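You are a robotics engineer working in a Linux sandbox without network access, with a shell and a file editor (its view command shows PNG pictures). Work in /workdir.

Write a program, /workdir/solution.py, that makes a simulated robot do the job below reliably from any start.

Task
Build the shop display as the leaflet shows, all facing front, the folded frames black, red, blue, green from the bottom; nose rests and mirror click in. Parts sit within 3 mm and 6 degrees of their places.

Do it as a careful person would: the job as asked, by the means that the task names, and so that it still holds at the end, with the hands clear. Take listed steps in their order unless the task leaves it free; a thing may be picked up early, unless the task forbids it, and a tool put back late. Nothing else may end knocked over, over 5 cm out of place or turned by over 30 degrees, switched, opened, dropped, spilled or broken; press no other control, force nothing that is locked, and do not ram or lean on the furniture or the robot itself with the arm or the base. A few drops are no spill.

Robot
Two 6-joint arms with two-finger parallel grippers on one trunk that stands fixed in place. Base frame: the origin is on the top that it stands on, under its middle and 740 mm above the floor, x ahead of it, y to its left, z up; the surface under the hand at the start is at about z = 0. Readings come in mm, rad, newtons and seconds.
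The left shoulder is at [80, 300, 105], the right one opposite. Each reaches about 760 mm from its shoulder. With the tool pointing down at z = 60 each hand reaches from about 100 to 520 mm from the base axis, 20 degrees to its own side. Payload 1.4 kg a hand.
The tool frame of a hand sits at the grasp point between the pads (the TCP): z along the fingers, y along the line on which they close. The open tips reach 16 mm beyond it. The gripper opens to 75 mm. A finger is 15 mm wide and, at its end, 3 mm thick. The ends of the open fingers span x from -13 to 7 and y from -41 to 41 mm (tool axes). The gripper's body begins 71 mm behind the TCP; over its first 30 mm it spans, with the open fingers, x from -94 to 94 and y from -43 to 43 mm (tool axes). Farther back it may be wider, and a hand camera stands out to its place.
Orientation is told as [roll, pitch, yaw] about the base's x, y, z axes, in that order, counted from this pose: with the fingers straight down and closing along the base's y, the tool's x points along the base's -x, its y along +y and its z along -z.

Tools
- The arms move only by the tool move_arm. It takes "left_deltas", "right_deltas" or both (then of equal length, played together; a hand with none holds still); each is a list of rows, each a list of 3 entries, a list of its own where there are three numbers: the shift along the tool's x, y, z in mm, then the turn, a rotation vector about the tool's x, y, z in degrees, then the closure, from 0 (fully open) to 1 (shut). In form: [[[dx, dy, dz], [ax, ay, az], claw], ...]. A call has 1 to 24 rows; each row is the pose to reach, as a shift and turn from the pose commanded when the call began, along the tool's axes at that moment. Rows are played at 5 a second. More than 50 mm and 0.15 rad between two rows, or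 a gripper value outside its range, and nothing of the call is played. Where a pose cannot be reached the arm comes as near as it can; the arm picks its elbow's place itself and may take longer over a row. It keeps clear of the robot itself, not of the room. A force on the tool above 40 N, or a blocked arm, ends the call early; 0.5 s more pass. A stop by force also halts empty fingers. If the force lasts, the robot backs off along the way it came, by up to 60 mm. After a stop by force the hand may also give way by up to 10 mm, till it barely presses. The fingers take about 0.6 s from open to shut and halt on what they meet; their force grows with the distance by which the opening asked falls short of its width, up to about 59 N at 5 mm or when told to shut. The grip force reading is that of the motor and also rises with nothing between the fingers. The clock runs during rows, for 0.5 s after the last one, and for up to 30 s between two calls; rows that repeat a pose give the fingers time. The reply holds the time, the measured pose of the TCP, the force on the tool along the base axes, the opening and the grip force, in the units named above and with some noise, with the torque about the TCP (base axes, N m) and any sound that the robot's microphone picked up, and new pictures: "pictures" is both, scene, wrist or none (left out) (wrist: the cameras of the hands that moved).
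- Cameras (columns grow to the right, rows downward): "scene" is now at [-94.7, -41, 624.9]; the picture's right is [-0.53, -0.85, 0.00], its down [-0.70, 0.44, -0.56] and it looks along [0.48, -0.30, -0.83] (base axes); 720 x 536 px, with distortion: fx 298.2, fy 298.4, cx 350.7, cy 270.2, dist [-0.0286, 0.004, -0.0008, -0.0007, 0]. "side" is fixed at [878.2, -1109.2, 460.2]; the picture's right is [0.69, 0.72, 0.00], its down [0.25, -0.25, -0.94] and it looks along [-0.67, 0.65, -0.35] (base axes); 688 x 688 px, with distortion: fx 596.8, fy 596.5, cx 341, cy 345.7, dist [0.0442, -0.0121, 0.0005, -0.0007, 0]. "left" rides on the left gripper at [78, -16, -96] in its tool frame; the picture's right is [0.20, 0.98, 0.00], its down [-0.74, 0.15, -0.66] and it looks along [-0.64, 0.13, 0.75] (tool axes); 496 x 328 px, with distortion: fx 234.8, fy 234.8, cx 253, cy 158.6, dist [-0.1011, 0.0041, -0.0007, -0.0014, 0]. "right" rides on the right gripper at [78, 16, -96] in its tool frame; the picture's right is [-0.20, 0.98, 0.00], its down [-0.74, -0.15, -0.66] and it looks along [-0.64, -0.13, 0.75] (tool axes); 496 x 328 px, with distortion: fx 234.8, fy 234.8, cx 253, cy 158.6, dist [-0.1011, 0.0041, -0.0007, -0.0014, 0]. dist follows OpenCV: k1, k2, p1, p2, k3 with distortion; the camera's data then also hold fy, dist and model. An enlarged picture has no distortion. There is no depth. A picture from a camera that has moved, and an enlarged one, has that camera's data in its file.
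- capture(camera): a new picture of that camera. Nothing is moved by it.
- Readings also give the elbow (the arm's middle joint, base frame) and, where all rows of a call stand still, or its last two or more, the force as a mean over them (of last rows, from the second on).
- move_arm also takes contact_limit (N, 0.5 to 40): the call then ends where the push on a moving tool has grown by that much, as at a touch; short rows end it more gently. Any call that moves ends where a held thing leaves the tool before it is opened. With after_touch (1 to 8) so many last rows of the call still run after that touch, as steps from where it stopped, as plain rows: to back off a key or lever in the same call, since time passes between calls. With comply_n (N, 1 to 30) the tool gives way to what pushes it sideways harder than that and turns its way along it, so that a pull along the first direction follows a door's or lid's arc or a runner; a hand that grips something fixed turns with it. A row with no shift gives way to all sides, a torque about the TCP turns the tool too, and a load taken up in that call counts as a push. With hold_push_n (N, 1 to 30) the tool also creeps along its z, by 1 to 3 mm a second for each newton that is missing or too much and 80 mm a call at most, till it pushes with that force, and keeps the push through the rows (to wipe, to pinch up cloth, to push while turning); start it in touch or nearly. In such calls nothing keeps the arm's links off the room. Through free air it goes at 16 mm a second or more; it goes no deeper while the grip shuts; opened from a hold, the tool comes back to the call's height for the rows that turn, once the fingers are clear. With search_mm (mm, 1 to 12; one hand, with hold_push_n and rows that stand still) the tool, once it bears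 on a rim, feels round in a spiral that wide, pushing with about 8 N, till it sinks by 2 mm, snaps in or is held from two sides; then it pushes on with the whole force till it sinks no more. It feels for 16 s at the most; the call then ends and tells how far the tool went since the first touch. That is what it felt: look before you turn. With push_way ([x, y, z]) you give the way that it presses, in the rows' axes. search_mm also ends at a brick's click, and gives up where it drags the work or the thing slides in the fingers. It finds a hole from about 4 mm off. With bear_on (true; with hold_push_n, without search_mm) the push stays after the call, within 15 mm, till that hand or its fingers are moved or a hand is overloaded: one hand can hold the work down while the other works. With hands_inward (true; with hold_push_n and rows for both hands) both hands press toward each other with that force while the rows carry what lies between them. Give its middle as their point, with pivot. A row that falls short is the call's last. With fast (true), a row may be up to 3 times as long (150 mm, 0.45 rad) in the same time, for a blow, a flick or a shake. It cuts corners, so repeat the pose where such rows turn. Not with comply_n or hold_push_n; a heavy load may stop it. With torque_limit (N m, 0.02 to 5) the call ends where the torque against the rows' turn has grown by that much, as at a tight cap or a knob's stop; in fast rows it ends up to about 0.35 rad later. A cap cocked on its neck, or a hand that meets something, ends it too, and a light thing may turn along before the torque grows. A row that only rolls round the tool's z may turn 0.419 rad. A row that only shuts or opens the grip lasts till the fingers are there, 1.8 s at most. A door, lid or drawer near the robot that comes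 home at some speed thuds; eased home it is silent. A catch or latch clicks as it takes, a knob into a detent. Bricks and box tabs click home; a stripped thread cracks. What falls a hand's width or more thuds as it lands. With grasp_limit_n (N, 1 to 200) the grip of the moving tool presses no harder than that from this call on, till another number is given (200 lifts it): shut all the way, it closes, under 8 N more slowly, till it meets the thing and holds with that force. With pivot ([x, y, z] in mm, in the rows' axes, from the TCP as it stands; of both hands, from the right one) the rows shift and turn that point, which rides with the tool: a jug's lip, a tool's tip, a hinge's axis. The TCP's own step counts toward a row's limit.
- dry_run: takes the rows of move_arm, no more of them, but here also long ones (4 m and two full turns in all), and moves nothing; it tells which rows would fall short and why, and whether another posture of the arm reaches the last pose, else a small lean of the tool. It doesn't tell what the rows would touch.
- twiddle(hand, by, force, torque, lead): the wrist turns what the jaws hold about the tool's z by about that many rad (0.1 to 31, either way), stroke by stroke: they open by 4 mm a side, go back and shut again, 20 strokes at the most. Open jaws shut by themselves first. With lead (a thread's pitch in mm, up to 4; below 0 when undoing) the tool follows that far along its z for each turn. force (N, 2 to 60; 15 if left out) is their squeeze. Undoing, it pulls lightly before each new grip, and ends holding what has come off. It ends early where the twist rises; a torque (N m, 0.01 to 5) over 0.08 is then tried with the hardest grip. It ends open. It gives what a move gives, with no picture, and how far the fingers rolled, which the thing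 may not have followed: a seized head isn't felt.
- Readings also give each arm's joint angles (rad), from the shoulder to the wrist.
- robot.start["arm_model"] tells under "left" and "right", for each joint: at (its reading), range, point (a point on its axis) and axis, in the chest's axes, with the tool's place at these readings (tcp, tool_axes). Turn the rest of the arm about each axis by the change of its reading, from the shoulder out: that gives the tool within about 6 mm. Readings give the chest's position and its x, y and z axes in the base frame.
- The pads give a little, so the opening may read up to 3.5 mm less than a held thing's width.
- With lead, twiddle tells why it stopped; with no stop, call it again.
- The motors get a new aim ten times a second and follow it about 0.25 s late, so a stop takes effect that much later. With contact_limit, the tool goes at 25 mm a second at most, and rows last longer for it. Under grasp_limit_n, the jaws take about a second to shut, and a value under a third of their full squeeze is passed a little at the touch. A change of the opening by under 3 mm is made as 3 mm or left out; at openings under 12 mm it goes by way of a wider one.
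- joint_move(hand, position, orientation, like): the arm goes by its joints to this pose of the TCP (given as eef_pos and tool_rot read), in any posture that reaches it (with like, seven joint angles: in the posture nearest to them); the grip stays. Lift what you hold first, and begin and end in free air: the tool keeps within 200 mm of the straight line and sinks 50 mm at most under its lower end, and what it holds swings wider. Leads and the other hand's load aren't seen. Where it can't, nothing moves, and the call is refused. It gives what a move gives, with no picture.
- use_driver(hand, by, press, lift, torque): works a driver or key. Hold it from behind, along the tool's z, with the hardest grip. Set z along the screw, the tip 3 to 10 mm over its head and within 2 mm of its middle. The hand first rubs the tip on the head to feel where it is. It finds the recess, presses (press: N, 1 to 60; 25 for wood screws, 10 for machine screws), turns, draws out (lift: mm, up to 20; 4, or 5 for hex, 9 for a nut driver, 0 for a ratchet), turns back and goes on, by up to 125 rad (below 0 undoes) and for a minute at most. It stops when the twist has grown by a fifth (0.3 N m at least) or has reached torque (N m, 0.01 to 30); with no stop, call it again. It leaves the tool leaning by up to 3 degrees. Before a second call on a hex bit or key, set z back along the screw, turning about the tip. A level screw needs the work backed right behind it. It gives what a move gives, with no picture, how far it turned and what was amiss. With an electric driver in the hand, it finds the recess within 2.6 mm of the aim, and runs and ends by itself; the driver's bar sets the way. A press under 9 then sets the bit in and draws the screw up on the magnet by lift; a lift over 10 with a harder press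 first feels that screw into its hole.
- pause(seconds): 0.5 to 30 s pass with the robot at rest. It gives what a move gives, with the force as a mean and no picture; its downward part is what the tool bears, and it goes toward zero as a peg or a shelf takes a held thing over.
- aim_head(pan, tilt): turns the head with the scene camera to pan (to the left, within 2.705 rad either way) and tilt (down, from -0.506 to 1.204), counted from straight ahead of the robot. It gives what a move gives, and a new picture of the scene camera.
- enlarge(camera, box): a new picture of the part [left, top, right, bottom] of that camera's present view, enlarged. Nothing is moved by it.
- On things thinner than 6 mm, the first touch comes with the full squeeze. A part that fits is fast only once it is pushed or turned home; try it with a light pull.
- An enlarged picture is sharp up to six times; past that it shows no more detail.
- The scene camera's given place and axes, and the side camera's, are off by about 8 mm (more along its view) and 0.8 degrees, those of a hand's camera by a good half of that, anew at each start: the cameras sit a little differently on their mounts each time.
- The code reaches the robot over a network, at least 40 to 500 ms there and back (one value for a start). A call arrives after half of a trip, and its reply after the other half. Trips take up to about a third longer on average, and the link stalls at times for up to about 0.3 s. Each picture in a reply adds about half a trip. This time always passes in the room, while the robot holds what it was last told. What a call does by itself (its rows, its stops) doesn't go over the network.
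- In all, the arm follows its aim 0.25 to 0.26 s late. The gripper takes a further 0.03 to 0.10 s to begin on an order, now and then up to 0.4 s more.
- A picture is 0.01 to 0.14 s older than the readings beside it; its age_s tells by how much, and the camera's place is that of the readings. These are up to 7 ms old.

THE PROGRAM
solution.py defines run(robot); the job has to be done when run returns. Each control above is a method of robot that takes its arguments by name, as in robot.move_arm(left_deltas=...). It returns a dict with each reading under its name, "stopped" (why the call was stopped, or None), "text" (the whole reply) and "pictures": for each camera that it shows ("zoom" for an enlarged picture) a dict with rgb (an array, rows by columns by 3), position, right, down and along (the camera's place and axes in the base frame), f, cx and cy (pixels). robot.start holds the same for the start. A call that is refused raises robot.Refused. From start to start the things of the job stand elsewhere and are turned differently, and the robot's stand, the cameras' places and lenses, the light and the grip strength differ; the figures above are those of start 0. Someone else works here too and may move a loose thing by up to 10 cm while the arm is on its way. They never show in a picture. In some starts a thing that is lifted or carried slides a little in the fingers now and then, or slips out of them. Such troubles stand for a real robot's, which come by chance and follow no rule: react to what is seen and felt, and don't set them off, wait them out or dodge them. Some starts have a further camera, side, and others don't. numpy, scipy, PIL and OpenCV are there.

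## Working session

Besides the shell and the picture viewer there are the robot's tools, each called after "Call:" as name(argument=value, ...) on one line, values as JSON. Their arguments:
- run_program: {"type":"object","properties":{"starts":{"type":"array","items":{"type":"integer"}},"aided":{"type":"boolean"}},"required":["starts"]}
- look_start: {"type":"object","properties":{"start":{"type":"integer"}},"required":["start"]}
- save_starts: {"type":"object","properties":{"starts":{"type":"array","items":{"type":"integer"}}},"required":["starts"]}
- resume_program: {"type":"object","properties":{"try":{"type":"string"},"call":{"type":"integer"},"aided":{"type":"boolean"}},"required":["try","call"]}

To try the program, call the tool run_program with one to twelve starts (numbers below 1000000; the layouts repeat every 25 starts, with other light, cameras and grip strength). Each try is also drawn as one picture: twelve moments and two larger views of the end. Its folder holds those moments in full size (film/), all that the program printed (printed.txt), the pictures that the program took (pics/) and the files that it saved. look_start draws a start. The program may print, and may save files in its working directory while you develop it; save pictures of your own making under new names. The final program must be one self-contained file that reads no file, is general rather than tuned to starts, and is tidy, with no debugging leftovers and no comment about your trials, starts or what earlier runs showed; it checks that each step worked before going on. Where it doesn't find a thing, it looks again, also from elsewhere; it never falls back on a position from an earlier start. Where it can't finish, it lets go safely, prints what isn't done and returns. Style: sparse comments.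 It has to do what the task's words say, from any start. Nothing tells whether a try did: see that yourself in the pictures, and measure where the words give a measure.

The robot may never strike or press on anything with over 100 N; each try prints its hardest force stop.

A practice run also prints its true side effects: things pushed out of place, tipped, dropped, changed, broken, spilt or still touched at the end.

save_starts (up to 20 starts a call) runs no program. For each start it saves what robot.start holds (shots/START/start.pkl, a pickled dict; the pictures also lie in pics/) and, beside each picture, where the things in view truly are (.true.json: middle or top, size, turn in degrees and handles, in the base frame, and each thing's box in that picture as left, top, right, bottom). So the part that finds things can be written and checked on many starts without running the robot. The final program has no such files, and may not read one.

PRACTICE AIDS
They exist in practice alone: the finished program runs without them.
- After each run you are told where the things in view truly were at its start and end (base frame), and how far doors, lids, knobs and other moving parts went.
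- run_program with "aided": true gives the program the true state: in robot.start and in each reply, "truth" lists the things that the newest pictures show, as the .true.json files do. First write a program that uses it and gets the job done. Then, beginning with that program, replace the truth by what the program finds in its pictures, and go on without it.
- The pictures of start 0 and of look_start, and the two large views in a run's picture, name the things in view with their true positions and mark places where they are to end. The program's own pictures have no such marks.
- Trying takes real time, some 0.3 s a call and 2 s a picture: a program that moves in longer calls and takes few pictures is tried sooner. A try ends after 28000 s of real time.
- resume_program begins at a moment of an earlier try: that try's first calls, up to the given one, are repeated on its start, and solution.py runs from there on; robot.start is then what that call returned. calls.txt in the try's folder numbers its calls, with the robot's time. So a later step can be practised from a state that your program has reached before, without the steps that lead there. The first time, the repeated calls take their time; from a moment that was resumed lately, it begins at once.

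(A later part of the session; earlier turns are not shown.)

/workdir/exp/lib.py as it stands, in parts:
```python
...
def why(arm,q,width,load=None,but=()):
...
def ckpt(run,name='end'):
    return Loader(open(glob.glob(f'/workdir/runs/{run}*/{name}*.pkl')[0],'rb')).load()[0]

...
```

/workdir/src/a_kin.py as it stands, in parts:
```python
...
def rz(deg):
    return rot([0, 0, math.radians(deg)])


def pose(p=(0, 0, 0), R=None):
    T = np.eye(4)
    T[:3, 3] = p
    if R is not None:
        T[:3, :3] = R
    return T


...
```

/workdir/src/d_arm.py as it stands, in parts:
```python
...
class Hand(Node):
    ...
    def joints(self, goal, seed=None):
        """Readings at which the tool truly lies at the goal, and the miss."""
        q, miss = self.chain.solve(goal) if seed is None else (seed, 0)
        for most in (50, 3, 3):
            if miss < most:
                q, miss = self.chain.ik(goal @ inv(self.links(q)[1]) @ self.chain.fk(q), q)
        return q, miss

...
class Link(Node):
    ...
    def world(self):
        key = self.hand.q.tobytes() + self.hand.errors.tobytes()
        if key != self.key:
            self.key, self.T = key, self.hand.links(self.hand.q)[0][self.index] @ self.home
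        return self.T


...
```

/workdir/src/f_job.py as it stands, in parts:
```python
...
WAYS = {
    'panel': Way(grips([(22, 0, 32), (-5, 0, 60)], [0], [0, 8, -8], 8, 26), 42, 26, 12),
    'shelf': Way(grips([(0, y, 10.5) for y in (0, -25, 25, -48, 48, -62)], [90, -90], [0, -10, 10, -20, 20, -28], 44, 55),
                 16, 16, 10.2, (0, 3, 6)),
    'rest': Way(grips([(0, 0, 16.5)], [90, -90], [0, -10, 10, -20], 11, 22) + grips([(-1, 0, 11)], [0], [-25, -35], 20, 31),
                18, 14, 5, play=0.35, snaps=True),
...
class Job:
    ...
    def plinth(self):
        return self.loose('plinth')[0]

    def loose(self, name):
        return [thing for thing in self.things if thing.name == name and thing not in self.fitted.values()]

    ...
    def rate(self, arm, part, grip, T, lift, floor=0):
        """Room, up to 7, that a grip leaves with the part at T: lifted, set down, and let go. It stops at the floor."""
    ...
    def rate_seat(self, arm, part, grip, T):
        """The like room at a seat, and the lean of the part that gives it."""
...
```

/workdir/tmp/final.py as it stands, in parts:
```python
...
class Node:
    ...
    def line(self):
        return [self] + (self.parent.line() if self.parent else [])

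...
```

Call:
run_program(starts=[199,200,201,202,203,204,205,206,207,213,217,220])

```text
start 199: the program ran to its end; ended at 1504 s after 664 calls; force stops 0; side effects: none; picture: runs/047_start199/film.png
truly, at the start (base frame, mm): display plinth middle [287.0, -326.0, 10.0], turned 100.0 degrees; stepped side panel middle [283.0, -558.0, 91.0], turned 90.0 degrees; stepped side panel middle [283.0, -502.0, 91.0], turned 90.0 degrees; display shelf middle [430.0, -67.0, 6.0], turned 91.0 degrees; new square frame middle [285.0, -705.0, 21.0], turned 103.0 degrees; display shelf middle [339.0, -52.0, 6.0], turned 82.0 degrees; new oval frame middle [420.0, -691.0, 20.0], turned 74.0 degrees; display shelf middle [262.0, -60.0, 6.0], turned 90.0 degrees; new round frame middle [206.0, -688.0, 23.0], turned 62.0 degrees; display shelf middle [196.0, -42.0, 6.0], turned 93.0 degrees; new square frame middle [361.0, -708.0, 21.0], turned 100.0 degrees; header board middle [115.0, -65.0, 38.0], turned 90.0 degrees; name plate middle [115.0, -685.0, 21.0], turned 90.0 degrees; nose rest middle [205.0, 95.0, 20.0], turned 90.0 degrees; nose rest middle [270.0, 95.0, 20.0], turned 90.0 degrees; nose rest middle [335.0, 95.0, 20.0], turned 90.0 degrees
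truly, at the end (base frame, mm): display plinth middle [287.0, -326.0, 10.0], turned 100.0 degrees; stepped side panel middle [293.0, -425.0, 95.0], turned 100.0 degrees; stepped side panel middle [264.0, -261.0, 95.0], turned 100.0 degrees; display shelf middle [268.0, -345.0, 102.0], turned 100.0 degrees; new square frame middle [285.0, -705.0, 21.0], turned 103.0 degrees; display shelf middle [325.0, -335.0, 72.0], turned 100.0 degrees; new oval frame middle [420.0, -691.0, 20.0], turned 74.0 degrees; display shelf middle [382.0, -324.0, 42.0], turned 100.0 degrees; new round frame middle [206.0, -688.0, 23.0], turned 62.0 degrees; display shelf middle [210.0, -355.0, 132.0], turned 100.0 degrees; new square frame middle [361.0, -708.0, 21.0], turned 100.0 degrees; header board middle [115.0, -65.0, 38.0], turned 90.0 degrees; name plate middle [115.0, -685.0, 21.0], turned 90.0 degrees; nose rest middle [279.0, -343.0, 108.0], turned 99.0 degrees; nose rest middle [337.0, -333.0, 78.0], turned 100.0 degrees; nose rest middle [222.0, -353.0, 138.0], turned 100.0 degrees
trouble: no grip reaches the plate
trouble: no grip reaches the plate
trouble: no grip reaches the plate
trouble: no grip reaches the plate
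trouble: no grip reaches the plate
trouble: no grip reaches the plate
trouble: no grip reaches the plate
not done: plate 1, header 1, mirror 1, frame 1, frame 2, frame 3, frame 4

start 200: the program ran to its end; ended at 1822 s after 937 calls; force stops 0; side effects: none; picture: runs/047_start200/film.png
truly, at the start (base frame, mm): display plinth middle [316.0, -324.0, 10.0], turned 90.0 degrees; stepped side panel middle [283.0, -558.0, 91.0], turned 90.0 degrees; stepped side panel middle [283.0, -502.0, 91.0], turned 90.0 degrees; display shelf middle [400.0, -73.0, 6.0], turned 90.0 degrees; new square frame middle [275.0, -717.0, 21.0], turned 95.0 degrees; display shelf middle [336.0, -60.0, 6.0], turned 90.0 degrees; new oval frame middle [434.0, -629.0, 20.0], turned 92.0 degrees; display shelf middle [274.0, -72.0, 6.0], turned 89.0 degrees; new round frame middle [227.0, -694.0, 23.0], turned 79.0 degrees; display shelf middle [193.0, -58.0, 6.0], turned 88.0 degrees; new square frame middle [362.0, -717.0, 21.0], turned 94.0 degrees; header board middle [115.0, -65.0, 38.0], turned 90.0 degrees; name plate middle [115.0, -685.0, 21.0], turned 90.0 degrees; nose rest middle [205.0, 95.0, 20.0], turned 90.0 degrees; nose rest middle [270.0, 95.0, 20.0], turned 90.0 degrees; nose rest middle [335.0, 95.0, 20.0], turned 90.0 degrees
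truly, at the end (base frame, mm): display plinth middle [316.0, -324.0, 10.0], turned 90.0 degrees; stepped side panel middle [304.0, -422.0, 95.0], turned 90.0 degrees; stepped side panel middle [305.0, -256.0, 95.0], turned 90.0 degrees; display shelf middle [409.0, -340.0, 42.0], turned 90.0 degrees; new square frame middle [417.0, -340.0, 63.0], turned 91.0 degrees; display shelf middle [352.0, -340.0, 72.0], turned 90.0 degrees; new oval frame middle [360.0, -340.0, 92.0], turned 91.0 degrees; display shelf middle [294.0, -339.0, 102.0], turned 90.0 degrees; new round frame middle [302.0, -339.0, 125.0], turned 91.0 degrees; display shelf middle [235.0, -339.0, 132.0], turned 90.0 degrees; new square frame middle [243.0, -339.0, 153.0], turned 91.0 degrees; header board middle [189.0, -338.0, 194.0], turned 90.0 degrees; name plate middle [448.0, -341.0, 25.0], turned 90.0 degrees; nose rest middle [364.0, -340.0, 78.0], turned 90.0 degrees; nose rest middle [421.0, -340.0, 48.0], turned 89.0 degrees; nose rest middle [247.0, -339.0, 138.0], turned 90.0 degrees
the display is built

start 201: the program ran to its end; ended at 2001 s after 971 calls; force stops 0; side effects: none; picture: runs/047_start201/film.png
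truly, at the start (base frame, mm): display plinth middle [313.0, -344.0, 10.0], turned 90.0 degrees; stepped side panel middle [283.0, -558.0, 91.0], turned 90.0 degrees; stepped side panel middle [283.0, -502.0, 91.0], turned 90.0 degrees; display shelf middle [420.0, -84.0, 6.0], turned 81.0 degrees; new square frame middle [236.0, -670.0, 21.0], turned 89.0 degrees; display shelf middle [325.0, -82.0, 6.0], turned 88.0 degrees; new oval frame middle [430.0, -654.0, 20.0], turned 90.0 degrees; display shelf middle [262.0, -60.0, 6.0], turned 90.0 degrees; new round frame middle [193.0, -688.0, 23.0], turned 91.0 degrees; display shelf middle [188.0, -67.0, 6.0], turned 93.0 degrees; new square frame middle [331.0, -733.0, 21.0], turned 59.0 degrees; header board middle [115.0, -65.0, 38.0], turned 90.0 degrees; name plate middle [115.0, -685.0, 21.0], turned 90.0 degrees; nose rest middle [205.0, 95.0, 20.0], turned 90.0 degrees; nose rest middle [270.0, 95.0, 20.0], turned 90.0 degrees; nose rest middle [335.0, 95.0, 20.0], turned 90.0 degrees
truly, at the end (base frame, mm): display plinth middle [313.0, -344.0, 10.0], turned 90.0 degrees; stepped side panel middle [300.0, -442.0, 95.0], turned 90.0 degrees; stepped side panel middle [301.0, -276.0, 95.0], turned 90.0 degrees; display shelf middle [405.0, -359.0, 42.0], turned 90.0 degrees; new square frame middle [414.0, -359.0, 63.0], turned 91.0 degrees; display shelf middle [348.0, -359.0, 72.0], turned 90.0 degrees; new oval frame middle [356.0, -359.0, 92.0], turned 91.0 degrees; display shelf middle [290.0, -359.0, 102.0], turned 90.0 degrees; new round frame middle [297.0, -360.0, 125.0], turned 91.0 degrees; display shelf middle [232.0, -359.0, 132.0], turned 90.0 degrees; new square frame middle [240.0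, -359.0, 153.0], turned 91.0 degrees; header board middle [185.0, -359.0, 194.0], turned 90.0 degrees; name plate middle [444.0, -360.0, 25.0], turned 90.0 degrees; nose rest middle [244.0, -359.0, 138.0], turned 90.0 degrees; nose rest middle [302.0, -359.0, 108.0], turned 89.0 degrees; nose rest middle [360.0, -359.0, 78.0], turned 89.0 degrees
the display is built

start 202: the program ran to its end; ended at 2172 s after 1012 calls; force stops 0; side effects: none; picture: runs/047_start202/film.png
truly, at the start (base frame, mm): display plinth middle [272.0, -322.0, 10.0], turned 86.0 degrees; stepped side panel middle [283.0, -558.0, 91.0], turned 90.0 degrees; stepped side panel middle [283.0, -502.0, 91.0], turned 90.0 degrees; display shelf middle [415.0, -53.0, 6.0], turned 81.0 degrees; new square frame middle [235.0, -694.0, 21.0], turned 94.0 degrees; display shelf middle [328.0, -81.0, 6.0], turned 88.0 degrees; new oval frame middle [386.0, -671.0, 20.0], turned 80.0 degrees; display shelf middle [257.0, -40.0, 6.0], turned 89.0 degrees; new round frame middle [165.0, -667.0, 23.0], turned 80.0 degrees; display shelf middle [186.0, -80.0, 6.0], turned 92.0 degrees; new square frame middle [309.0, -719.0, 21.0], turned 101.0 degrees; header board middle [115.0, -65.0, 38.0], turned 90.0 degrees; name plate middle [115.0, -685.0, 21.0], turned 90.0 degrees; nose rest middle [205.0, 95.0, 20.0], turned 90.0 degrees; nose rest middle [270.0, 95.0, 20.0], turned 90.0 degrees; nose rest middle [335.0, 95.0, 20.0], turned 90.0 degrees
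truly, at the end (base frame, mm): display plinth middle [297.0, -339.0, 10.0], turned 91.0 degrees; stepped side panel middle [288.0, -437.0, 95.0], turned 91.0 degrees; stepped side panel middle [284.0, -271.0, 95.0], turned 91.0 degrees; display shelf middle [391.0, -352.0, 42.0], turned 91.0 degrees; new square frame middle [399.0, -351.0, 63.0], turned 93.0 degrees; display shelf middle [333.0, -353.0, 72.0], turned 91.0 degrees; new oval frame middle [341.0, -354.0, 92.0], turned 93.0 degrees; display shelf middle [275.0, -354.0, 102.0], turned 91.0 degrees; new round frame middle [283.0, -354.0, 125.0], turned 93.0 degrees; display shelf middle [217.0, -355.0, 132.0], turned 91.0 degrees; new square frame middle [226.0, -356.0, 153.0], turned 93.0 degrees; header board middle [170.0, -356.0, 194.0], turned 91.0 degrees; name plate middle [429.0, -350.0, 25.0], turned 91.0 degrees; nose rest middle [345.0, -353.0, 78.0], turned 91.0 degrees; nose rest middle [403.0, -351.0, 48.0], turned 91.0 degrees; nose rest middle [287.0, -354.0, 108.0], turned 91.0 degrees
the display is built

start 203: the program ran to its end; ended at 2174 s after 1085 calls; force stops 0; side effects: none; picture: runs/047_start203/film.png
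truly, at the start (base frame, mm): display plinth middle [308.0, -345.0, 10.0], turned 87.0 degrees; stepped side panel middle [283.0, -558.0, 91.0], turned 90.0 degrees; stepped side panel middle [283.0, -502.0, 91.0], turned 90.0 degrees; display shelf middle [413.0, -79.0, 6.0], turned 92.0 degrees; new square frame middle [183.0, -691.0, 21.0], turned 75.0 degrees; display shelf middle [328.0, -63.0, 6.0], turned 91.0 degrees; new oval frame middle [421.0, -715.0, 20.0], turned 113.0 degrees; display shelf middle [255.0, -45.0, 6.0], turned 94.0 degrees; new round frame middle [237.0, -717.0, 23.0], turned 91.0 degrees; display shelf middle [171.0, -66.0, 6.0], turned 87.0 degrees; new square frame middle [330.0, -725.0, 21.0], turned 106.0 degrees; header board middle [115.0, -65.0, 38.0], turned 90.0 degrees; name plate middle [115.0, -685.0, 21.0], turned 90.0 degrees; nose rest middle [205.0, 95.0, 20.0], turned 90.0 degrees; nose rest middle [270.0, 95.0, 20.0], turned 90.0 degrees; nose rest middle [335.0, 95.0, 20.0], turned 90.0 degrees
truly, at the end (base frame, mm): display plinth middle [308.0, -345.0, 10.0], turned 87.0 degrees; stepped side panel middle [291.0, -442.0, 95.0], turned 87.0 degrees; stepped side panel middle [300.0, -276.0, 95.0], turned 87.0 degrees; display shelf middle [401.0, -366.0, 42.0], turned 87.0 degrees; new square frame middle [409.0, -366.0, 63.0], turned 88.0 degrees; display shelf middle [343.0, -362.0, 72.0], turned 87.0 degrees; new oval frame middle [351.0, -362.0, 92.0], turned 89.0 degrees; display shelf middle [227.0, -355.0, 132.0], turned 87.0 degrees; new round frame middle [294.0, -360.0, 125.0], turned 88.0 degrees; display shelf middle [285.0, -359.0, 102.0], turned 87.0 degrees; new square frame middle [235.0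, -356.0, 153.0], turned 88.0 degrees; header board middle [180.0, -352.0, 194.0], turned 87.0 degrees; name plate middle [440.0, -368.0, 25.0], turned 87.0 degrees; nose rest middle [355.0, -363.0, 78.0], turned 87.0 degrees; nose rest middle [413.0, -366.0, 48.0], turned 87.0 degrees; nose rest middle [297.0, -359.0, 108.0], turned 86.0 degrees
trouble: the right arm was stopped: stopped in row 1 (right hand): the held thing left the tool; the commanded pose is now the measured one
the display is built

start 204: the program ran to its end; ended at 2121 s after 987 calls; force stops 0; side effects: none; picture: runs/047_start204/film.png
truly, at the start (base frame, mm): display plinth middle [302.0, -313.0, 10.0], turned 87.0 degrees; stepped side panel middle [283.0, -558.0, 91.0], turned 90.0 degrees; stepped side panel middle [283.0, -502.0, 91.0], turned 90.0 degrees; display shelf middle [438.0, -61.0, 6.0], turned 92.0 degrees; new square frame middle [289.0, -734.0, 21.0], turned 72.0 degrees; display shelf middle [371.0, -51.0, 6.0], turned 87.0 degrees; new oval frame middle [425.0, -647.0, 20.0], turned 82.0 degrees; display shelf middle [277.0, -45.0, 6.0], turned 90.0 degrees; new round frame middle [200.0, -668.0, 23.0], turned 67.0 degrees; display shelf middle [211.0, -73.0, 6.0], turned 93.0 degrees; new square frame middle [363.0, -723.0, 21.0], turned 73.0 degrees; header board middle [115.0, -65.0, 38.0], turned 90.0 degrees; name plate middle [115.0, -685.0, 21.0], turned 90.0 degrees; nose rest middle [205.0, 95.0, 20.0], turned 90.0 degrees; nose rest middle [270.0, 95.0, 20.0], turned 90.0 degrees; nose rest middle [335.0, 95.0, 20.0], turned 90.0 degrees
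truly, at the end (base frame, mm): display plinth middle [301.0, -338.0, 10.0], turned 90.0 degrees; stepped side panel middle [288.0, -270.0, 95.0], turned 90.0 degrees; stepped side panel middle [289.0, -436.0, 95.0], turned 90.0 degrees; display shelf middle [393.0, -353.0, 42.0], turned 90.0 degrees; new square frame middle [401.0, -354.0, 63.0], turned 91.0 degrees; display shelf middle [336.0, -353.0, 72.0], turned 90.0 degrees; new oval frame middle [344.0, -353.0, 92.0], turned 92.0 degrees; display shelf middle [278.0, -353.0, 102.0], turned 90.0 degrees; new round frame middle [286.0, -354.0, 125.0], turned 92.0 degrees; display shelf middle [220.0, -353.0, 132.0], turned 90.0 degrees; new square frame middle [228.0, -353.0, 153.0], turned 92.0 degrees; header board middle [172.0, -354.0, 194.0], turned 90.0 degrees; name plate middle [433.0, -353.0, 25.0], turned 90.0 degrees; nose rest middle [348.0, -353.0, 78.0], turned 90.0 degrees; nose rest middle [405.0, -353.0, 48.0], turned 90.0 degrees; nose rest middle [232.0, -353.0, 138.0], turned 89.0 degrees
the display is built

start 205: the program ran to its end; ended at 2111 s after 1092 calls; force stops 0; side effects: none; picture: runs/047_start205/film.png
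truly, at the start (base frame, mm): display plinth middle [294.0, -319.0, 10.0], turned 85.0 degrees; stepped side panel middle [283.0, -558.0, 91.0], turned 90.0 degrees; stepped side panel middle [283.0, -502.0, 91.0], turned 90.0 degrees; display shelf middle [432.0, -68.0, 6.0], turned 89.0 degrees; new square frame middle [273.0, -665.0, 21.0], turned 87.0 degrees; display shelf middle [357.0, -72.0, 6.0], turned 86.0 degrees; new oval frame middle [424.0, -660.0, 20.0], turned 89.0 degrees; display shelf middle [270.0, -70.0, 6.0], turned 97.0 degrees; new round frame middle [205.0, -673.0, 23.0], turned 74.0 degrees; display shelf middle [187.0, -74.0, 6.0], turned 95.0 degrees; new square frame middle [377.0, -720.0, 21.0], turned 98.0 degrees; header board middle [115.0, -65.0, 38.0], turned 90.0 degrees; name plate middle [115.0, -685.0, 21.0], turned 90.0 degrees; nose rest middle [205.0, 95.0, 20.0], turned 90.0 degrees; nose rest middle [270.0, 95.0, 20.0], turned 90.0 degrees; nose rest middle [335.0, 95.0, 20.0], turned 90.0 degrees
truly, at the end (base frame, mm): display plinth middle [294.0, -339.0, 10.0], turned 91.0 degrees; stepped side panel middle [284.0, -438.0, 95.0], turned 91.0 degrees; stepped side panel middle [281.0, -272.0, 95.0], turned 91.0 degrees; display shelf middle [272.0, -355.0, 102.0], turned 91.0 degrees; new square frame middle [396.0, -352.0, 63.0], turned 93.0 degrees; display shelf middle [388.0, -352.0, 42.0], turned 91.0 degrees; new oval frame middle [337.0, -354.0, 92.0], turned 93.0 degrees; display shelf middle [329.0, -354.0, 72.0], turned 91.0 degrees; new round frame middle [280.0, -355.0, 125.0], turned 93.0 degrees; display shelf middle [214.0, -356.0, 132.0], turned 91.0 degrees; new square frame middle [222.0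, -356.0, 153.0], turned 92.0 degrees; header board middle [167.0, -358.0, 194.0], turned 91.0 degrees; name plate middle [427.0, -352.0, 25.0], turned 91.0 degrees; nose rest middle [341.0, -354.0, 78.0], turned 91.0 degrees; nose rest middle [400.0, -352.0, 48.0], turned 91.0 degrees; nose rest middle [284.0, -355.0, 108.0], turned 90.0 degrees
trouble: the shelf is not where it should be
the display is built

start 206: the program ran to its end; ended at 1960 s after 1013 calls; force stops 0; side effects: none; picture: runs/047_start206/film.png
truly, at the start (base frame, mm): display plinth middle [305.0, -325.0, 10.0], turned 92.0 degrees; stepped side panel middle [283.0, -558.0, 91.0], turned 90.0 degrees; stepped side panel middle [283.0, -502.0, 91.0], turned 90.0 degrees; display shelf middle [403.0, -73.0, 6.0], turned 90.0 degrees; new square frame middle [269.0, -733.0, 21.0], turned 103.0 degrees; display shelf middle [333.0, -79.0, 6.0], turned 88.0 degrees; new oval frame middle [402.0, -738.0, 20.0], turned 96.0 degrees; display shelf middle [256.0, -68.0, 6.0], turned 93.0 degrees; new round frame middle [188.0, -692.0, 23.0], turned 102.0 degrees; display shelf middle [188.0, -60.0, 6.0], turned 90.0 degrees; new square frame middle [363.0, -665.0, 21.0], turned 90.0 degrees; header board middle [115.0, -65.0, 38.0], turned 90.0 degrees; name plate middle [115.0, -685.0, 21.0], turned 90.0 degrees; nose rest middle [205.0, 95.0, 20.0], turned 90.0 degrees; nose rest middle [270.0, 95.0, 20.0], turned 90.0 degrees; nose rest middle [335.0, 95.0, 20.0], turned 90.0 degrees
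truly, at the end (base frame, mm): display plinth middle [305.0, -325.0, 10.0], turned 92.0 degrees; stepped side panel middle [296.0, -423.0, 95.0], turned 92.0 degrees; stepped side panel middle [290.0, -257.0, 95.0], turned 92.0 degrees; display shelf middle [398.0, -337.0, 42.0], turned 92.0 degrees; new square frame middle [406.0, -337.0, 63.0], turned 94.0 degrees; display shelf middle [341.0, -339.0, 72.0], turned 92.0 degrees; new oval frame middle [349.0, -339.0, 92.0], turned 93.0 degrees; display shelf middle [283.0, -340.0, 102.0], turned 92.0 degrees; new round frame middle [291.0, -340.0, 125.0], turned 94.0 degrees; display shelf middle [225.0, -342.0, 132.0], turned 92.0 degrees; new square frame middle [233.0, -342.0, 153.0], turned 94.0 degrees; header board middle [177.0, -343.0, 194.0], turned 92.0 degrees; name plate middle [437.0, -335.0, 25.0], turned 92.0 degrees; nose rest middle [353.0, -338.0, 78.0], turned 92.0 degrees; nose rest middle [410.0, -336.0, 48.0], turned 92.0 degrees; nose rest middle [237.0, -342.0, 138.0], turned 91.0 degrees
the display is built

start 207: the program ran to its end; ended at 2513 s after 1078 calls; force stops 0; side effects: none; picture: runs/047_start207/film.png
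truly, at the start (base frame, mm): display plinth middle [285.0, -322.0, 10.0], turned 96.0 degrees; stepped side panel middle [283.0, -558.0, 91.0], turned 90.0 degrees; stepped side panel middle [283.0, -502.0, 91.0], turned 90.0 degrees; display shelf middle [413.0, -63.0, 6.0], turned 88.0 degrees; new square frame middle [299.0, -712.0, 21.0], turned 84.0 degrees; display shelf middle [337.0, -67.0, 6.0], turned 89.0 degrees; new oval frame middle [442.0, -681.0, 20.0], turned 86.0 degrees; display shelf middle [261.0, -62.0, 6.0], turned 98.0 degrees; new round frame middle [203.0, -671.0, 23.0], turned 66.0 degrees; display shelf middle [181.0, -70.0, 6.0], turned 94.0 degrees; new square frame middle [375.0, -728.0, 21.0], turned 81.0 degrees; header board middle [115.0, -65.0, 38.0], turned 90.0 degrees; name plate middle [115.0, -685.0, 21.0], turned 90.0 degrees; nose rest middle [205.0, 95.0, 20.0], turned 90.0 degrees; nose rest middle [270.0, 95.0, 20.0], turned 90.0 degrees; nose rest middle [335.0, 95.0, 20.0], turned 90.0 degrees
truly, at the end (base frame, mm): display plinth middle [285.0, -322.0, 10.0], turned 96.0 degrees; stepped side panel middle [266.0, -255.0, 95.0], turned 96.0 degrees; stepped side panel middle [284.0, -420.0, 95.0], turned 96.0 degrees; display shelf middle [264.0, -339.0, 102.0], turned 96.0 degrees; new square frame middle [388.0, -326.0, 63.0], turned 98.0 degrees; display shelf middle [379.0, -327.0, 42.0], turned 96.0 degrees; new oval frame middle [330.0, -333.0, 92.0], turned 97.0 degrees; display shelf middle [322.0, -333.0, 72.0], turned 96.0 degrees; new round frame middle [271.0, -339.0, 125.0], turned 98.0 degrees; display shelf middle [207.0, -345.0, 132.0], turned 96.0 degrees; new square frame middle [215.0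, -345.0, 153.0], turned 98.0 degrees; header board middle [160.0, -350.0, 194.0], turned 96.0 degrees; name plate middle [418.0, -322.0, 25.0], turned 96.0 degrees; nose rest middle [334.0, -331.0, 78.0], turned 96.0 degrees; nose rest middle [391.0, -325.0, 48.0], turned 96.0 degrees; nose rest middle [219.0, -344.0, 138.0], turned 96.0 degrees
trouble: the red is not where it should be
the display is built

start 213: the program ran to its end; ended at 1932 s after 974 calls; force stops 0; side effects: none; picture: runs/047_start213/film.png
truly, at the start (base frame, mm): display plinth middle [301.0, -347.0, 10.0], turned 90.0 degrees; stepped side panel middle [283.0, -558.0, 91.0], turned 90.0 degrees; stepped side panel middle [283.0, -502.0, 91.0], turned 90.0 degrees; display shelf middle [433.0, -45.0, 6.0], turned 92.0 degrees; new square frame middle [303.0, -684.0, 21.0], turned 81.0 degrees; display shelf middle [342.0, -78.0, 6.0], turned 100.0 degrees; new oval frame middle [426.0, -723.0, 20.0], turned 99.0 degrees; display shelf middle [262.0, -60.0, 6.0], turned 90.0 degrees; new round frame middle [205.0, -706.0, 23.0], turned 76.0 degrees; display shelf middle [172.0, -79.0, 6.0], turned 93.0 degrees; new square frame middle [360.0, -672.0, 21.0], turned 80.0 degrees; header board middle [115.0, -65.0, 38.0], turned 90.0 degrees; name plate middle [115.0, -685.0, 21.0], turned 90.0 degrees; nose rest middle [205.0, 95.0, 20.0], turned 90.0 degrees; nose rest middle [270.0, 95.0, 20.0], turned 90.0 degrees; nose rest middle [335.0, 95.0, 20.0], turned 90.0 degrees
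truly, at the end (base frame, mm): display plinth middle [301.0, -347.0, 10.0], turned 90.0 degrees; stepped side panel middle [290.0, -445.0, 95.0], turned 90.0 degrees; stepped side panel middle [289.0, -279.0, 95.0], turned 90.0 degrees; display shelf middle [395.0, -362.0, 42.0], turned 90.0 degrees; new square frame middle [403.0, -362.0, 63.0], turned 92.0 degrees; display shelf middle [337.0, -362.0, 72.0], turned 90.0 degrees; new oval frame middle [345.0, -363.0, 92.0], turned 91.0 degrees; display shelf middle [220.0, -361.0, 132.0], turned 90.0 degrees; new round frame middle [286.0, -362.0, 125.0], turned 92.0 degrees; display shelf middle [279.0, -362.0, 102.0], turned 90.0 degrees; new square frame middle [228.0, -361.0, 153.0], turned 91.0 degrees; header board middle [173.0, -361.0, 194.0], turned 90.0 degrees; name plate middle [433.0, -361.0, 25.0], turned 90.0 degrees; nose rest middle [349.0, -362.0, 78.0], turned 90.0 degrees; nose rest middle [407.0, -362.0, 48.0], turned 90.0 degrees; nose rest middle [291.0, -362.0, 108.0], turned 90.0 degrees
the display is built

start 217: the program ran to its end; ended at 2100 s after 1056 calls; force stops 0; side effects: none; picture: runs/047_start217/film.png
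truly, at the start (base frame, mm): display plinth middle [300.0, -317.0, 10.0], turned 86.0 degrees; stepped side panel middle [283.0, -558.0, 91.0], turned 90.0 degrees; stepped side panel middle [283.0, -502.0, 91.0], turned 90.0 degrees; display shelf middle [403.0, -70.0, 6.0], turned 87.0 degrees; new square frame middle [165.0, -681.0, 21.0], turned 99.0 degrees; display shelf middle [331.0, -41.0, 6.0], turned 90.0 degrees; new oval frame middle [421.0, -666.0, 20.0], turned 98.0 degrees; display shelf middle [260.0, -41.0, 6.0], turned 92.0 degrees; new round frame middle [230.0, -687.0, 23.0], turned 102.0 degrees; display shelf middle [190.0, -59.0, 6.0], turned 94.0 degrees; new square frame middle [333.0, -674.0, 21.0], turned 63.0 degrees; header board middle [115.0, -65.0, 38.0], turned 90.0 degrees; name plate middle [115.0, -685.0, 21.0], turned 90.0 degrees; nose rest middle [205.0, 95.0, 20.0], turned 90.0 degrees; nose rest middle [270.0, 95.0, 20.0], turned 90.0 degrees; nose rest middle [335.0, 95.0, 20.0], turned 90.0 degrees
truly, at the end (base frame, mm): display plinth middle [298.0, -340.0, 10.0], turned 90.0 degrees; stepped side panel middle [286.0, -272.0, 95.0], turned 90.0 degrees; stepped side panel middle [287.0, -438.0, 95.0], turned 90.0 degrees; display shelf middle [391.0, -354.0, 42.0], turned 90.0 degrees; new square frame middle [400.0, -354.0, 63.0], turned 91.0 degrees; display shelf middle [333.0, -355.0, 72.0], turned 90.0 degrees; new oval frame middle [341.0, -355.0, 92.0], turned 92.0 degrees; display shelf middle [276.0, -355.0, 102.0], turned 90.0 degrees; new round frame middle [284.0, -354.0, 125.0], turned 91.0 degrees; display shelf middle [217.0, -355.0, 132.0], turned 90.0 degrees; new square frame middle [225.0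, -355.0, 153.0], turned 92.0 degrees; header board middle [170.0, -356.0, 194.0], turned 90.0 degrees; name plate middle [430.0, -355.0, 25.0], turned 90.0 degrees; nose rest middle [345.0, -355.0, 78.0], turned 90.0 degrees; nose rest middle [403.0, -354.0, 48.0], turned 90.0 degrees; nose rest middle [229.0, -355.0, 138.0], turned 90.0 degrees
trouble: the shelf is not where it should be
the display is built

start 220: the program ran to its end; ended at 1969 s after 867 calls; force stops 0; side effects: none; picture: runs/047_start220/film.png
truly, at the start (base frame, mm): display plinth middle [309.0, -319.0, 10.0], turned 94.0 degrees; stepped side panel middle [283.0, -558.0, 91.0], turned 90.0 degrees; stepped side panel middle [283.0, -502.0, 91.0], turned 90.0 degrees; display shelf middle [430.0, -57.0, 6.0], turned 91.0 degrees; new square frame middle [311.0, -671.0, 21.0], turned 85.0 degrees; display shelf middle [332.0, -60.0, 6.0], turned 87.0 degrees; new oval frame middle [404.0, -737.0, 20.0], turned 103.0 degrees; display shelf middle [258.0, -59.0, 6.0], turned 89.0 degrees; new round frame middle [235.0, -731.0, 23.0], turned 93.0 degrees; display shelf middle [191.0, -46.0, 6.0], turned 90.0 degrees; new square frame middle [355.0, -687.0, 21.0], turned 89.0 degrees; header board middle [115.0, -65.0, 38.0], turned 90.0 degrees; name plate middle [115.0, -685.0, 21.0], turned 90.0 degrees; nose rest middle [205.0, 95.0, 20.0], turned 90.0 degrees; nose rest middle [270.0, 95.0, 20.0], turned 90.0 degrees; nose rest middle [335.0, 95.0, 20.0], turned 90.0 degrees
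truly, at the end (base frame, mm): display plinth middle [309.0, -319.0, 10.0], turned 94.0 degrees; stepped side panel middle [303.0, -418.0, 95.0], turned 94.0 degrees; stepped side panel middle [292.0, -252.0, 95.0], turned 94.0 degrees; display shelf middle [403.0, -327.0, 42.0], turned 94.0 degrees; new square frame middle [411.0, -327.0, 63.0], turned 95.0 degrees; display shelf middle [345.0, -331.0, 72.0], turned 94.0 degrees; new oval frame middle [353.0, -331.0, 92.0], turned 95.0 degrees; display shelf middle [287.0, -335.0, 102.0], turned 94.0 degrees; new round frame middle [295.0, -335.0, 125.0], turned 95.0 degrees; display shelf middle [229.0, -339.0, 132.0], turned 94.0 degrees; new square frame middle [237.0, -339.0, 153.0], turned 95.0 degrees; header board middle [182.0, -342.0, 194.0], turned 94.0 degrees; name plate middle [442.0, -325.0, 25.0], turned 94.0 degrees; nose rest middle [357.0, -331.0, 78.0], turned 94.0 degrees; nose rest middle [415.0, -327.0, 48.0], turned 94.0 degrees; nose rest middle [299.0, -335.0, 108.0], turned 93.0 degrees
the display is built
```

View /workdir/runs/047_start199/film.png

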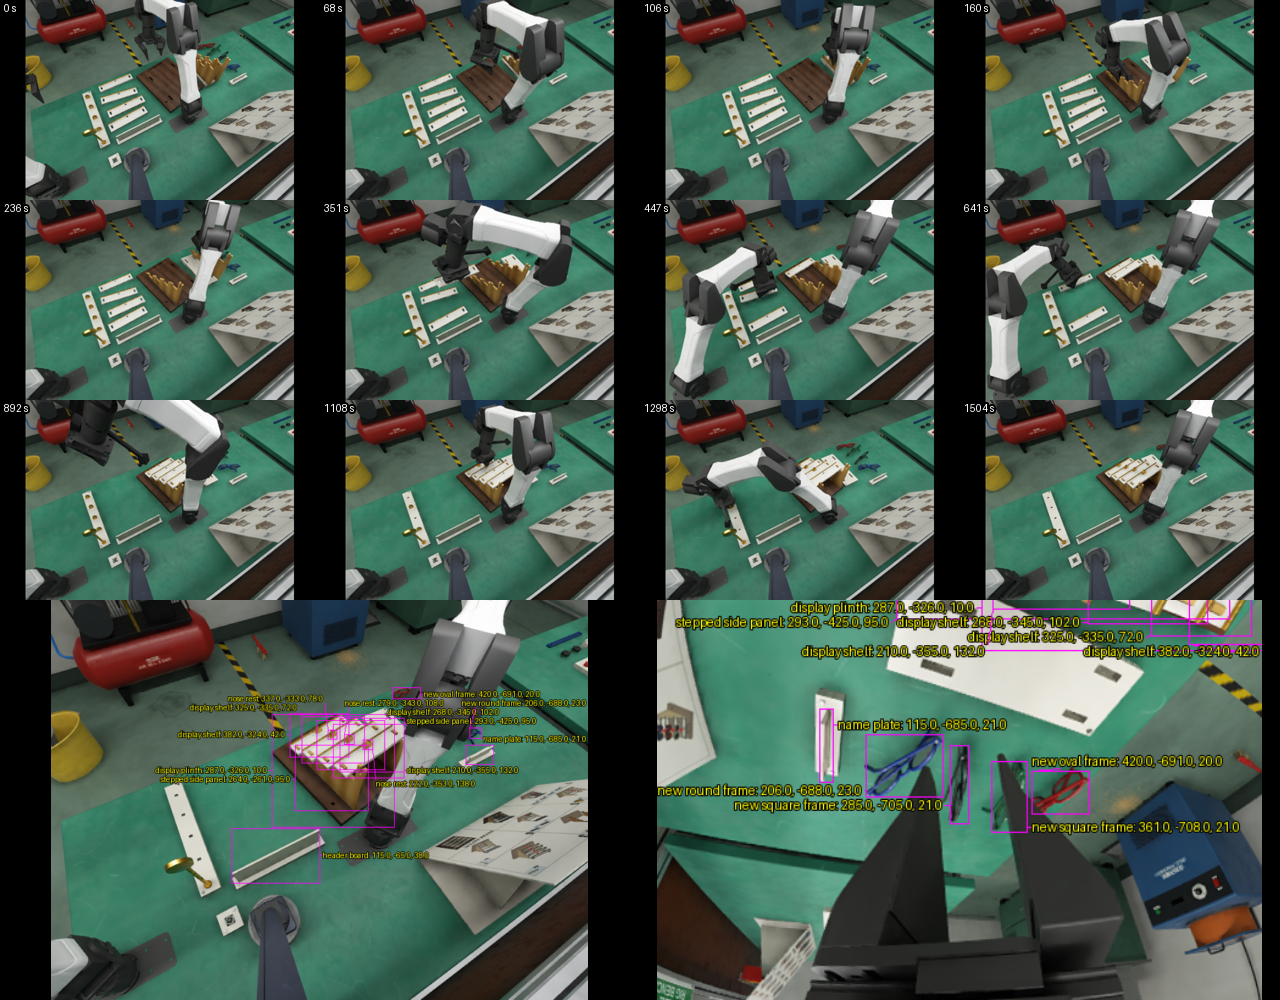

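```bash
cd /workdir; ls runs/047_start199; cat runs/047_start200/printed.txt | head; ls shots; ls exp
```

```text
calls.txt
film
film.png
pics
printed.txt
solution.py
the display is built
0
1
10
11
2
3
4
5
6
7
8
9
F.json
G.json
aims.py
b1.py
ba.py
c1.py
c2.py
c3.py
chk.py
common.py
d1.py
d2.py
dev.py
dt.py
e1.py
e2.py
e3.py
e4.py
e42.py
e42b.py
e5.py
e6.py
ed.py
f1.py
f2.py
fg.py
fold.py
fr.py
g1.py
g2.py
g3.py
g4.py
g5.py
g6.pkl
g6.py
g7.pkl
g7.py
h1.py
h2.py
h3.py
h4.py
h5.py
h6.py
h7.py
h8.py
hd.py
hd1.py
hd2.py
k1.pkl
k1.py
k2.py
k3.py
lay.py
lib.py
lk.py
m1.py
m2.py
m3.py
m4.py
p1.py
p10.py
p11.py
p12.py
p13.py
p14.py
p2.py
p3.py
p4.py
p5.py
p6.py
p7.py
p8.py
p9.py
q1.py
q2.py
r1.py
r2.py
r3.py
r4.py
r5.py
r6.py
replay.py
rf.py
rk.py
s1.py
s17.py
s18.py
s18b.py
s18c.py
s18d.py
s18e.py
s22.py
say.sh
side6.pkl
sl.py
sum.py
t1.py
t167.py
t184.py
t195.py
t2.py
tail.py
tamp.py
tr.py
u1.py
util.py
v6.py
v7.py
vis.py
w1.py
w2.py
wind.py
x1.py
x2.py
y1.py
y2.py
y3.py
```

```bash
cd /workdir/exp && cat > pl.py <<'EOF'
from lib import *
import sys
Job.say=lambda *a: None
def gname(g):
    if g is None: return None
    T=g.T@pose([0,0,8]); 
    return 'p%s z%s y%s'%(T[:3,3].round().astype(int),T[:3,2].round(2),T[:3,1].round(1))
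job=ckpt('042_start195','ckpt_13'); job.rated.clear()
print([(t.name,t.world()[:3,3].round()) for t in job.things if not t.parent], job.missing)
base=job.plinth.line()[-1]
plate=job.loose('plate')[0]
for P in [(309,-319,4),(287,-326,10)]:
    base.T=pose([P[0],P[1],0],rz(P[2])); job.rated.clear()
    seat=job.seat('plate',0).world()
    print(P)
    for g in WAYS['plate'].grips:
        q=job.right.hand.joints(plate.world()@g.T)[0]
        q2=job.right.hand.joints(seat@g.T)[0]
        print(gname(g),'pick %.1f seat %.1f'%(job.rate(job.right,plate,g,plate.world(),20),job.rate_seat(job.right,plate,g,seat)[0]),'|',why(job.right,q,16,but=[plate]),'|',why(job.right,q2,16,but=[plate]))
EOF
python pl.py
```

```text
[] [([<lib.Node object at 0x7f21c9eb71c0>], None), ([<lib.Node object at 0x7f21c9eb7230>], None), ([<lib.Node object at 0x7f21c9eb72a0>], None), ([<lib.Node object at 0x7f21c9eb7310>], None)]
(309, -319, 4)
p[ 0  0 29] z[ 0.  0. -1.] y[1. 0. 0.] pick 7.0 seat 7.0 | m0.36(J4) f2-plate holder:10.6 f1-plate holder:10.6 f2-behind:18.1 | m0.44(J4) f2-shelf:3.1 f2-rest:5.7 f1-plinth:9.0 f2-plinth:9.0
p[ 0 25 29] z[ 0.  0. -1.] y[1. 0. 0.] pick 7.0 seat 7.0 | m0.42(J4) f2-plate holder:10.5 f1-plate holder:10.6 f2-behind:18.2 | m0.45(J4) f2-shelf:3.0 f2-rest:5.7 f1-plinth:9.0 f2-plinth:9.0
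p[ 0  0 29] z[ 0.   -0.17 -0.98] y[1. 0. 0.] pick 7.0 seat 7.0 | m0.55(J1) f2-plate holder:8.9 f1-plate holder:8.9 f2-behind:17.7 | m0.46(J4) f2-shelf:3.1 f2-rest:4.9 f1-plinth:7.7 f2-plinth:8.1
p[ 0  0 29] z[-0.    0.17 -0.98] y[1. 0. 0.] pick 0.9 seat 7.0 | m0.08(J4) f2-plate holder:9.8 f1-plate holder:9.9 f2-behind:17.7 hand-behind:21.7 | m0.40(J4) f2-shelf:3.0 f2-rest:4.8 f1-plinth:7.8 f2-plinth:8.2
p[ 0 25 29] z[ 0.   -0.17 -0.98] y[1. 0. 0.] pick 7.0 seat 7.0 | m0.55(J1) f2-plate holder:9.2 f1-plate holder:9.2 f2-behind:17.8 | m0.46(J4) f2-shelf:3.0 f2-rest:4.8 f1-plinth:7.7 f2-plinth:8.1
p[ 0 25 29] z[-0.    0.17 -0.98] y[1. 0. 0.] pick 7.0 seat 7.0 | m0.18(J4) f2-plate holder:9.4 f1-plate holder:9.4 f2-behind:17.8 hand-behind:21.8 | m0.42(J4) f2-shelf:2.9 f2-rest:4.1 f1-plinth:8.2 f2-plinth:8.2
p[ 0  0 29] z[ 0.  0. -1.] y[-1.  0.  0.] pick -452.3 seat 7.0 | m0.00(J6) f2-plate holder:7.0 f1-plate holder:11.9 f2-bench:20.7 | m0.43(J6) f1-shelf:3.2 f1-rest:5.7 f2-plinth:9.0 f1-plinth:9.0
p[ 0  0 29] z[ 0.   -0.34 -0.94] y[1. 0. 0.] pick 7.0 seat 7.0 | m0.56(J1) f2-plate holder:8.6 f1-plate holder:8.6 f2-behind:17.4 | m0.47(J4) f2-shelf:2.9 f2-rest:5.1 f1-plinth:6.0 f2-plinth:7.4
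p[ 0 25 29] z[ 0.  0. -1.] y[-1.  0.  0.] pick -438.7 seat 7.0 | m0.00(J6) f2-plate holder:7.0 f1-plate holder:11.9 f2-bench:20.7 | m0.45(J4) f1-shelf:3.1 f1-rest:6.3 f2-plinth:9.0 f1-plinth:9.0
p[ 0 25 29] z[ 0.   -0.34 -0.94] y[1. 0. 0.] pick 7.0 seat 7.0 | m0.57(J1) f2-plate holder:7.3 f1-plate holder:7.3 f2-behind:17.5 | m0.45(J4) f2-shelf:2.8 f1-plinth:6.4 f2-rest:6.5 f2-plinth:7.4
p[ 0  0 29] z[ 0.    0.17 -0.98] y[-1.  0.  0.] pick -471.0 seat 7.0 | m0.00(J6) f2-plate holder:6.1 f1-plate holder:12.9 f2-bench:20.2 | m0.35(J6) f1-shelf:3.2 f1-rest:4.8 f2-plinth:7.8 f1-plinth:8.1
p[ 0  0 29] z[-0.   -0.17 -0.98] y[-1.  0.  0.] pick -435.9 seat 7.0 | m0.00(J6) f2-plate holder:7.7 f1-plate holder:11.1 f2-bench:21.1 | m0.48(J4) f1-shelf:2.7 f1-rest:4.7 f2-plinth:7.8 f1-plinth:8.2
p[ 0  0 29] z[ 0.   -0.5  -0.87] y[1. 0. 0.] pick 7.0 seat 7.0 | m0.54(J3) f2-plate holder:6.8 f1-plate holder:6.8 f2-behind:16.7 f2-bench:22.0 | m0.41(J5) f2-shelf:2.5 f2-rest:4.5 f1-plinth:6.5 f2-plinth:7.1
p[ 0 25 29] z[ 0.    0.17 -0.98] y[-1.  0.  0.] pick -459.2 seat 7.0 | m0.00(J6) f2-plate holder:6.5 f1-plate holder:12.8 f2-bench:20.3 | m0.42(J6) f1-shelf:3.1 f1-rest:6.0 f2-plinth:7.5 f1-plinth:8.1
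p[ 0 25 29] z[-0.   -0.17 -0.98] y[-1.  0.  0.] pick -420.4 seat 7.0 | m0.00(J6) f2-plate holder:7.1 f1-plate holder:11.1 f2-bench:21.1 | m0.46(J4) f1-shelf:2.6 f1-rest:7.3 f2-plinth:7.9 f1-plinth:8.2
p[ 0 25 29] z[ 0.   -0.5  -0.87] y[1. 0. 0.] pick 7.0 seat 7.0 | m0.44(J3) f2-plate holder:7.8 f1-plate holder:7.8 f2-behind:17.2 f2-bench:21.9 | m0.41(J5) f2-shelf:2.4 f2-rest:5.2 f1-plinth:6.8 f2-plinth:7.1
p[ 0  0 29] z[ 0.    0.34 -0.94] y[-1.  0.  0.] pick -502.4 seat 7.0 | m0.00(J6) f2-plate holder:5.6 f1-plate holder:12.4 f2-bench:19.6 f1-behind:21.7 | m0.26(J6) f1-shelf:3.0 f1-rest:5.1 f2-plinth:6.1 f1-plinth:7.4
p[ 0 25 29] z[ 0.    0.34 -0.94] y[-1.  0.  0.] pick -481.0 seat 7.0 | m0.00(J6) f2-plate holder:5.9 f1-plate holder:12.4 f2-bench:19.7 f1-behind:22.0 | m0.33(J6) f1-shelf:3.0 f1-rest:4.4 f2-plinth:6.8 f1-plinth:7.4
p[ 0  0 29] z[ 0.    0.5  -0.87] y[-1.  0.  0.] pick -507.4 seat 7.0 | m0.00(J4) f2-plate holder:-0.3 f1-plate holder:6.9 f2-bench:13.0 f1-behind:17.3 | m0.16(J6) f1-shelf:2.6 f1-rest:4.6 f2-plinth:6.9 f1-plinth:7.1
p[ 0 25 29] z[ 0.    0.5  -0.87] y[-1.  0.  0.] pick -508.1 seat 7.0 | m0.00(J4) f2-plate holder:4.5 f1-plate holder:11.3 f2-bench:17.7 f1-behind:21.6 | m0.23(J6) f1-rest:2.4 f1-shelf:2.5 f2-plinth:6.1 f1-plinth:7.1
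(287, -326, 10)
p[ 0  0 29] z[ 0.  0. -1.] y[1. 0. 0.] pick 7.0 seat 0.0 | m0.36(J4) f2-plate holder:10.6 f1-plate holder:10.6 f2-behind:18.1 | m0.47(J4) upper-panel:-0.6 f2-shelf:3.1 f2-rest:5.7 f1-plinth:9.0
p[ 0 25 29] z[ 0.  0. -1.] y[1. 0. 0.] pick 7.0 seat 0.0 | m0.42(J4) f2-plate holder:10.5 f1-plate holder:10.6 f2-behind:18.2 | m0.48(J4) upper-panel:-2.8 f2-shelf:3.0 f2-rest:5.7 f1-plinth:9.0
p[ 0  0 29] z[ 0.   -0.17 -0.98] y[1. 0. 0.] pick 7.0 seat 0.0 | m0.55(J1) f2-plate holder:8.9 f1-plate holder:8.9 f2-behind:17.7 | m0.52(J4) upper-panel:-2.6 f2-shelf:3.1 f2-rest:4.9 f1-plinth:7.7
p[ 0  0 29] z[-0.    0.17 -0.98] y[1. 0. 0.] pick 0.9 seat 0.0 | m0.08(J4) f2-plate holder:9.8 f1-plate holder:9.9 f2-behind:17.7 hand-behind:21.7 | m0.41(J4) upper-panel:-0.2 f2-shelf:3.0 f2-rest:4.8 f1-plinth:7.8
p[ 0 25 29] z[ 0.   -0.17 -0.98] y[1. 0. 0.] pick 7.0 seat 0.0 | m0.55(J1) f2-plate holder:9.2 f1-plate holder:9.2 f2-behind:17.8 | m0.51(J4) upper-panel:-2.8 f2-shelf:3.0 f2-rest:4.8 f1-plinth:7.7
p[ 0 25 29] z[-0.    0.17 -0.98] y[1. 0. 0.] pick 7.0 seat 0.0 | m0.18(J4) f2-plate holder:9.4 f1-plate holder:9.4 f2-behind:17.8 hand-behind:21.8 | m0.44(J4) upper-panel:-1.5 f2-shelf:2.9 f2-rest:4.1 f1-plinth:8.2
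p[ 0  0 29] z[ 0.  0. -1.] y[-1.  0.  0.] pick -452.3 seat 0.0 | m0.00(J6) f2-plate holder:7.0 f1-plate holder:11.9 f2-bench:20.7 | m0.35(J6) upper-panel:-3.6 f1-shelf:3.2 f1-rest:5.7 f2-plinth:9.0
p[ 0  0 29] z[ 0.   -0.34 -0.94] y[1. 0. 0.] pick 7.0 seat 0.0 | m0.56(J1) f2-plate holder:8.6 f1-plate holder:8.6 f2-behind:17.4 | m0.55(J4) upper-panel:-1.9 f2-shelf:2.9 f2-rest:5.1 f1-plinth:6.0
p[ 0 25 29] z[ 0.  0. -1.] y[-1.  0.  0.] pick -438.7 seat 0.0 | m0.00(J6) f2-plate holder:7.0 f1-plate holder:11.9 f2-bench:20.7 | m0.42(J6) upper-panel:-4.1 f1-shelf:3.1 f1-rest:6.3 f2-plinth:9.0
p[ 0 25 29] z[ 0.   -0.34 -0.94] y[1. 0. 0.] pick 7.0 seat 0.0 | m0.57(J1) f2-plate holder:7.3 f1-plate holder:7.3 f2-behind:17.5 | m0.52(J4) upper-panel:-2.0 f2-shelf:2.8 f1-plinth:6.4 f2-rest:6.5
p[ 0  0 29] z[ 0.    0.17 -0.98] y[-1.  0.  0.] pick -471.0 seat 0.0 | m0.00(J6) f2-plate holder:6.1 f1-plate holder:12.9 f2-bench:20.2 | m0.26(J6) upper-panel:-4.7 f1-shelf:3.2 f1-rest:4.8 f2-plinth:7.8
p[ 0  0 29] z[-0.   -0.17 -0.98] y[-1.  0.  0.] pick -435.9 seat 0.0 | m0.00(J6) f2-plate holder:7.7 f1-plate holder:11.1 f2-bench:21.1 | m0.43(J6) upper-panel:-5.2 f1-shelf:2.7 f1-rest:4.7 f2-plinth:7.8
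p[ 0  0 29] z[ 0.   -0.5  -0.87] y[1. 0. 0.] pick 7.0 seat 0.0 | m0.54(J3) f2-plate holder:6.8 f1-plate holder:6.8 f2-behind:16.7 f2-bench:22.0 | m0.41(J5) upper-panel:-2.2 f2-shelf:2.5 f2-rest:4.5 f1-plinth:6.5
p[ 0 25 29] z[ 0.    0.17 -0.98] y[-1.  0.  0.] pick -459.2 seat 0.0 | m0.00(J6) f2-plate holder:6.5 f1-plate holder:12.8 f2-bench:20.3 | m0.33(J6) upper-panel:-3.7 f1-shelf:3.1 f1-rest:6.0 f2-plinth:7.5
p[ 0 25 29] z[-0.   -0.17 -0.98] y[-1.  0.  0.] pick -420.4 seat 0.0 | m0.00(J6) f2-plate holder:7.1 f1-plate holder:11.1 f2-bench:21.1 | m0.51(J6) upper-panel:-7.1 f1-shelf:2.6 f1-rest:7.3 f2-plinth:7.9
p[ 0 25 29] z[ 0.   -0.5  -0.87] y[1. 0. 0.] pick 7.0 seat 0.0 | m0.44(J3) f2-plate holder:7.8 f1-plate holder:7.8 f2-behind:17.2 f2-bench:21.9 | m0.41(J5) upper-panel:-3.9 f2-shelf:2.4 f2-rest:5.2 f1-plinth:6.8
p[ 0  0 29] z[ 0.    0.34 -0.94] y[-1.  0.  0.] pick -502.4 seat 0.0 | m0.00(J6) f2-plate holder:5.6 f1-plate holder:12.4 f2-bench:19.6 f1-behind:21.7 | m0.16(J6) upper-panel:-4.1 f1-shelf:3.0 f1-rest:5.1 f2-plinth:6.1
p[ 0 25 29] z[ 0.    0.34 -0.94] y[-1.  0.  0.] pick -481.0 seat 0.0 | m0.00(J6) f2-plate holder:5.9 f1-plate holder:12.4 f2-bench:19.7 f1-behind:22.0 | m0.23(J6) upper-panel:-6.0 f1-shelf:3.0 f1-rest:4.4 f2-plinth:6.8
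p[ 0  0 29] z[ 0.    0.5  -0.87] y[-1.  0.  0.] pick -507.4 seat 0.0 | m0.00(J4) f2-plate holder:-0.3 f1-plate holder:6.9 f2-bench:13.0 f1-behind:17.3 | m0.05(J6) upper-panel:-3.1 f1-shelf:2.6 f1-rest:4.6 f2-plinth:6.9
p[ 0 25 29] z[ 0.    0.5  -0.87] y[-1.  0.  0.] pick -508.1 seat 0.0 | m0.00(J4) f2-plate holder:4.5 f1-plate holder:11.3 f2-bench:17.7 f1-behind:21.6 | m0.12(J6) upper-panel:-4.7 f1-rest:2.4 f1-shelf:2.5 f2-plinth:6.1
```

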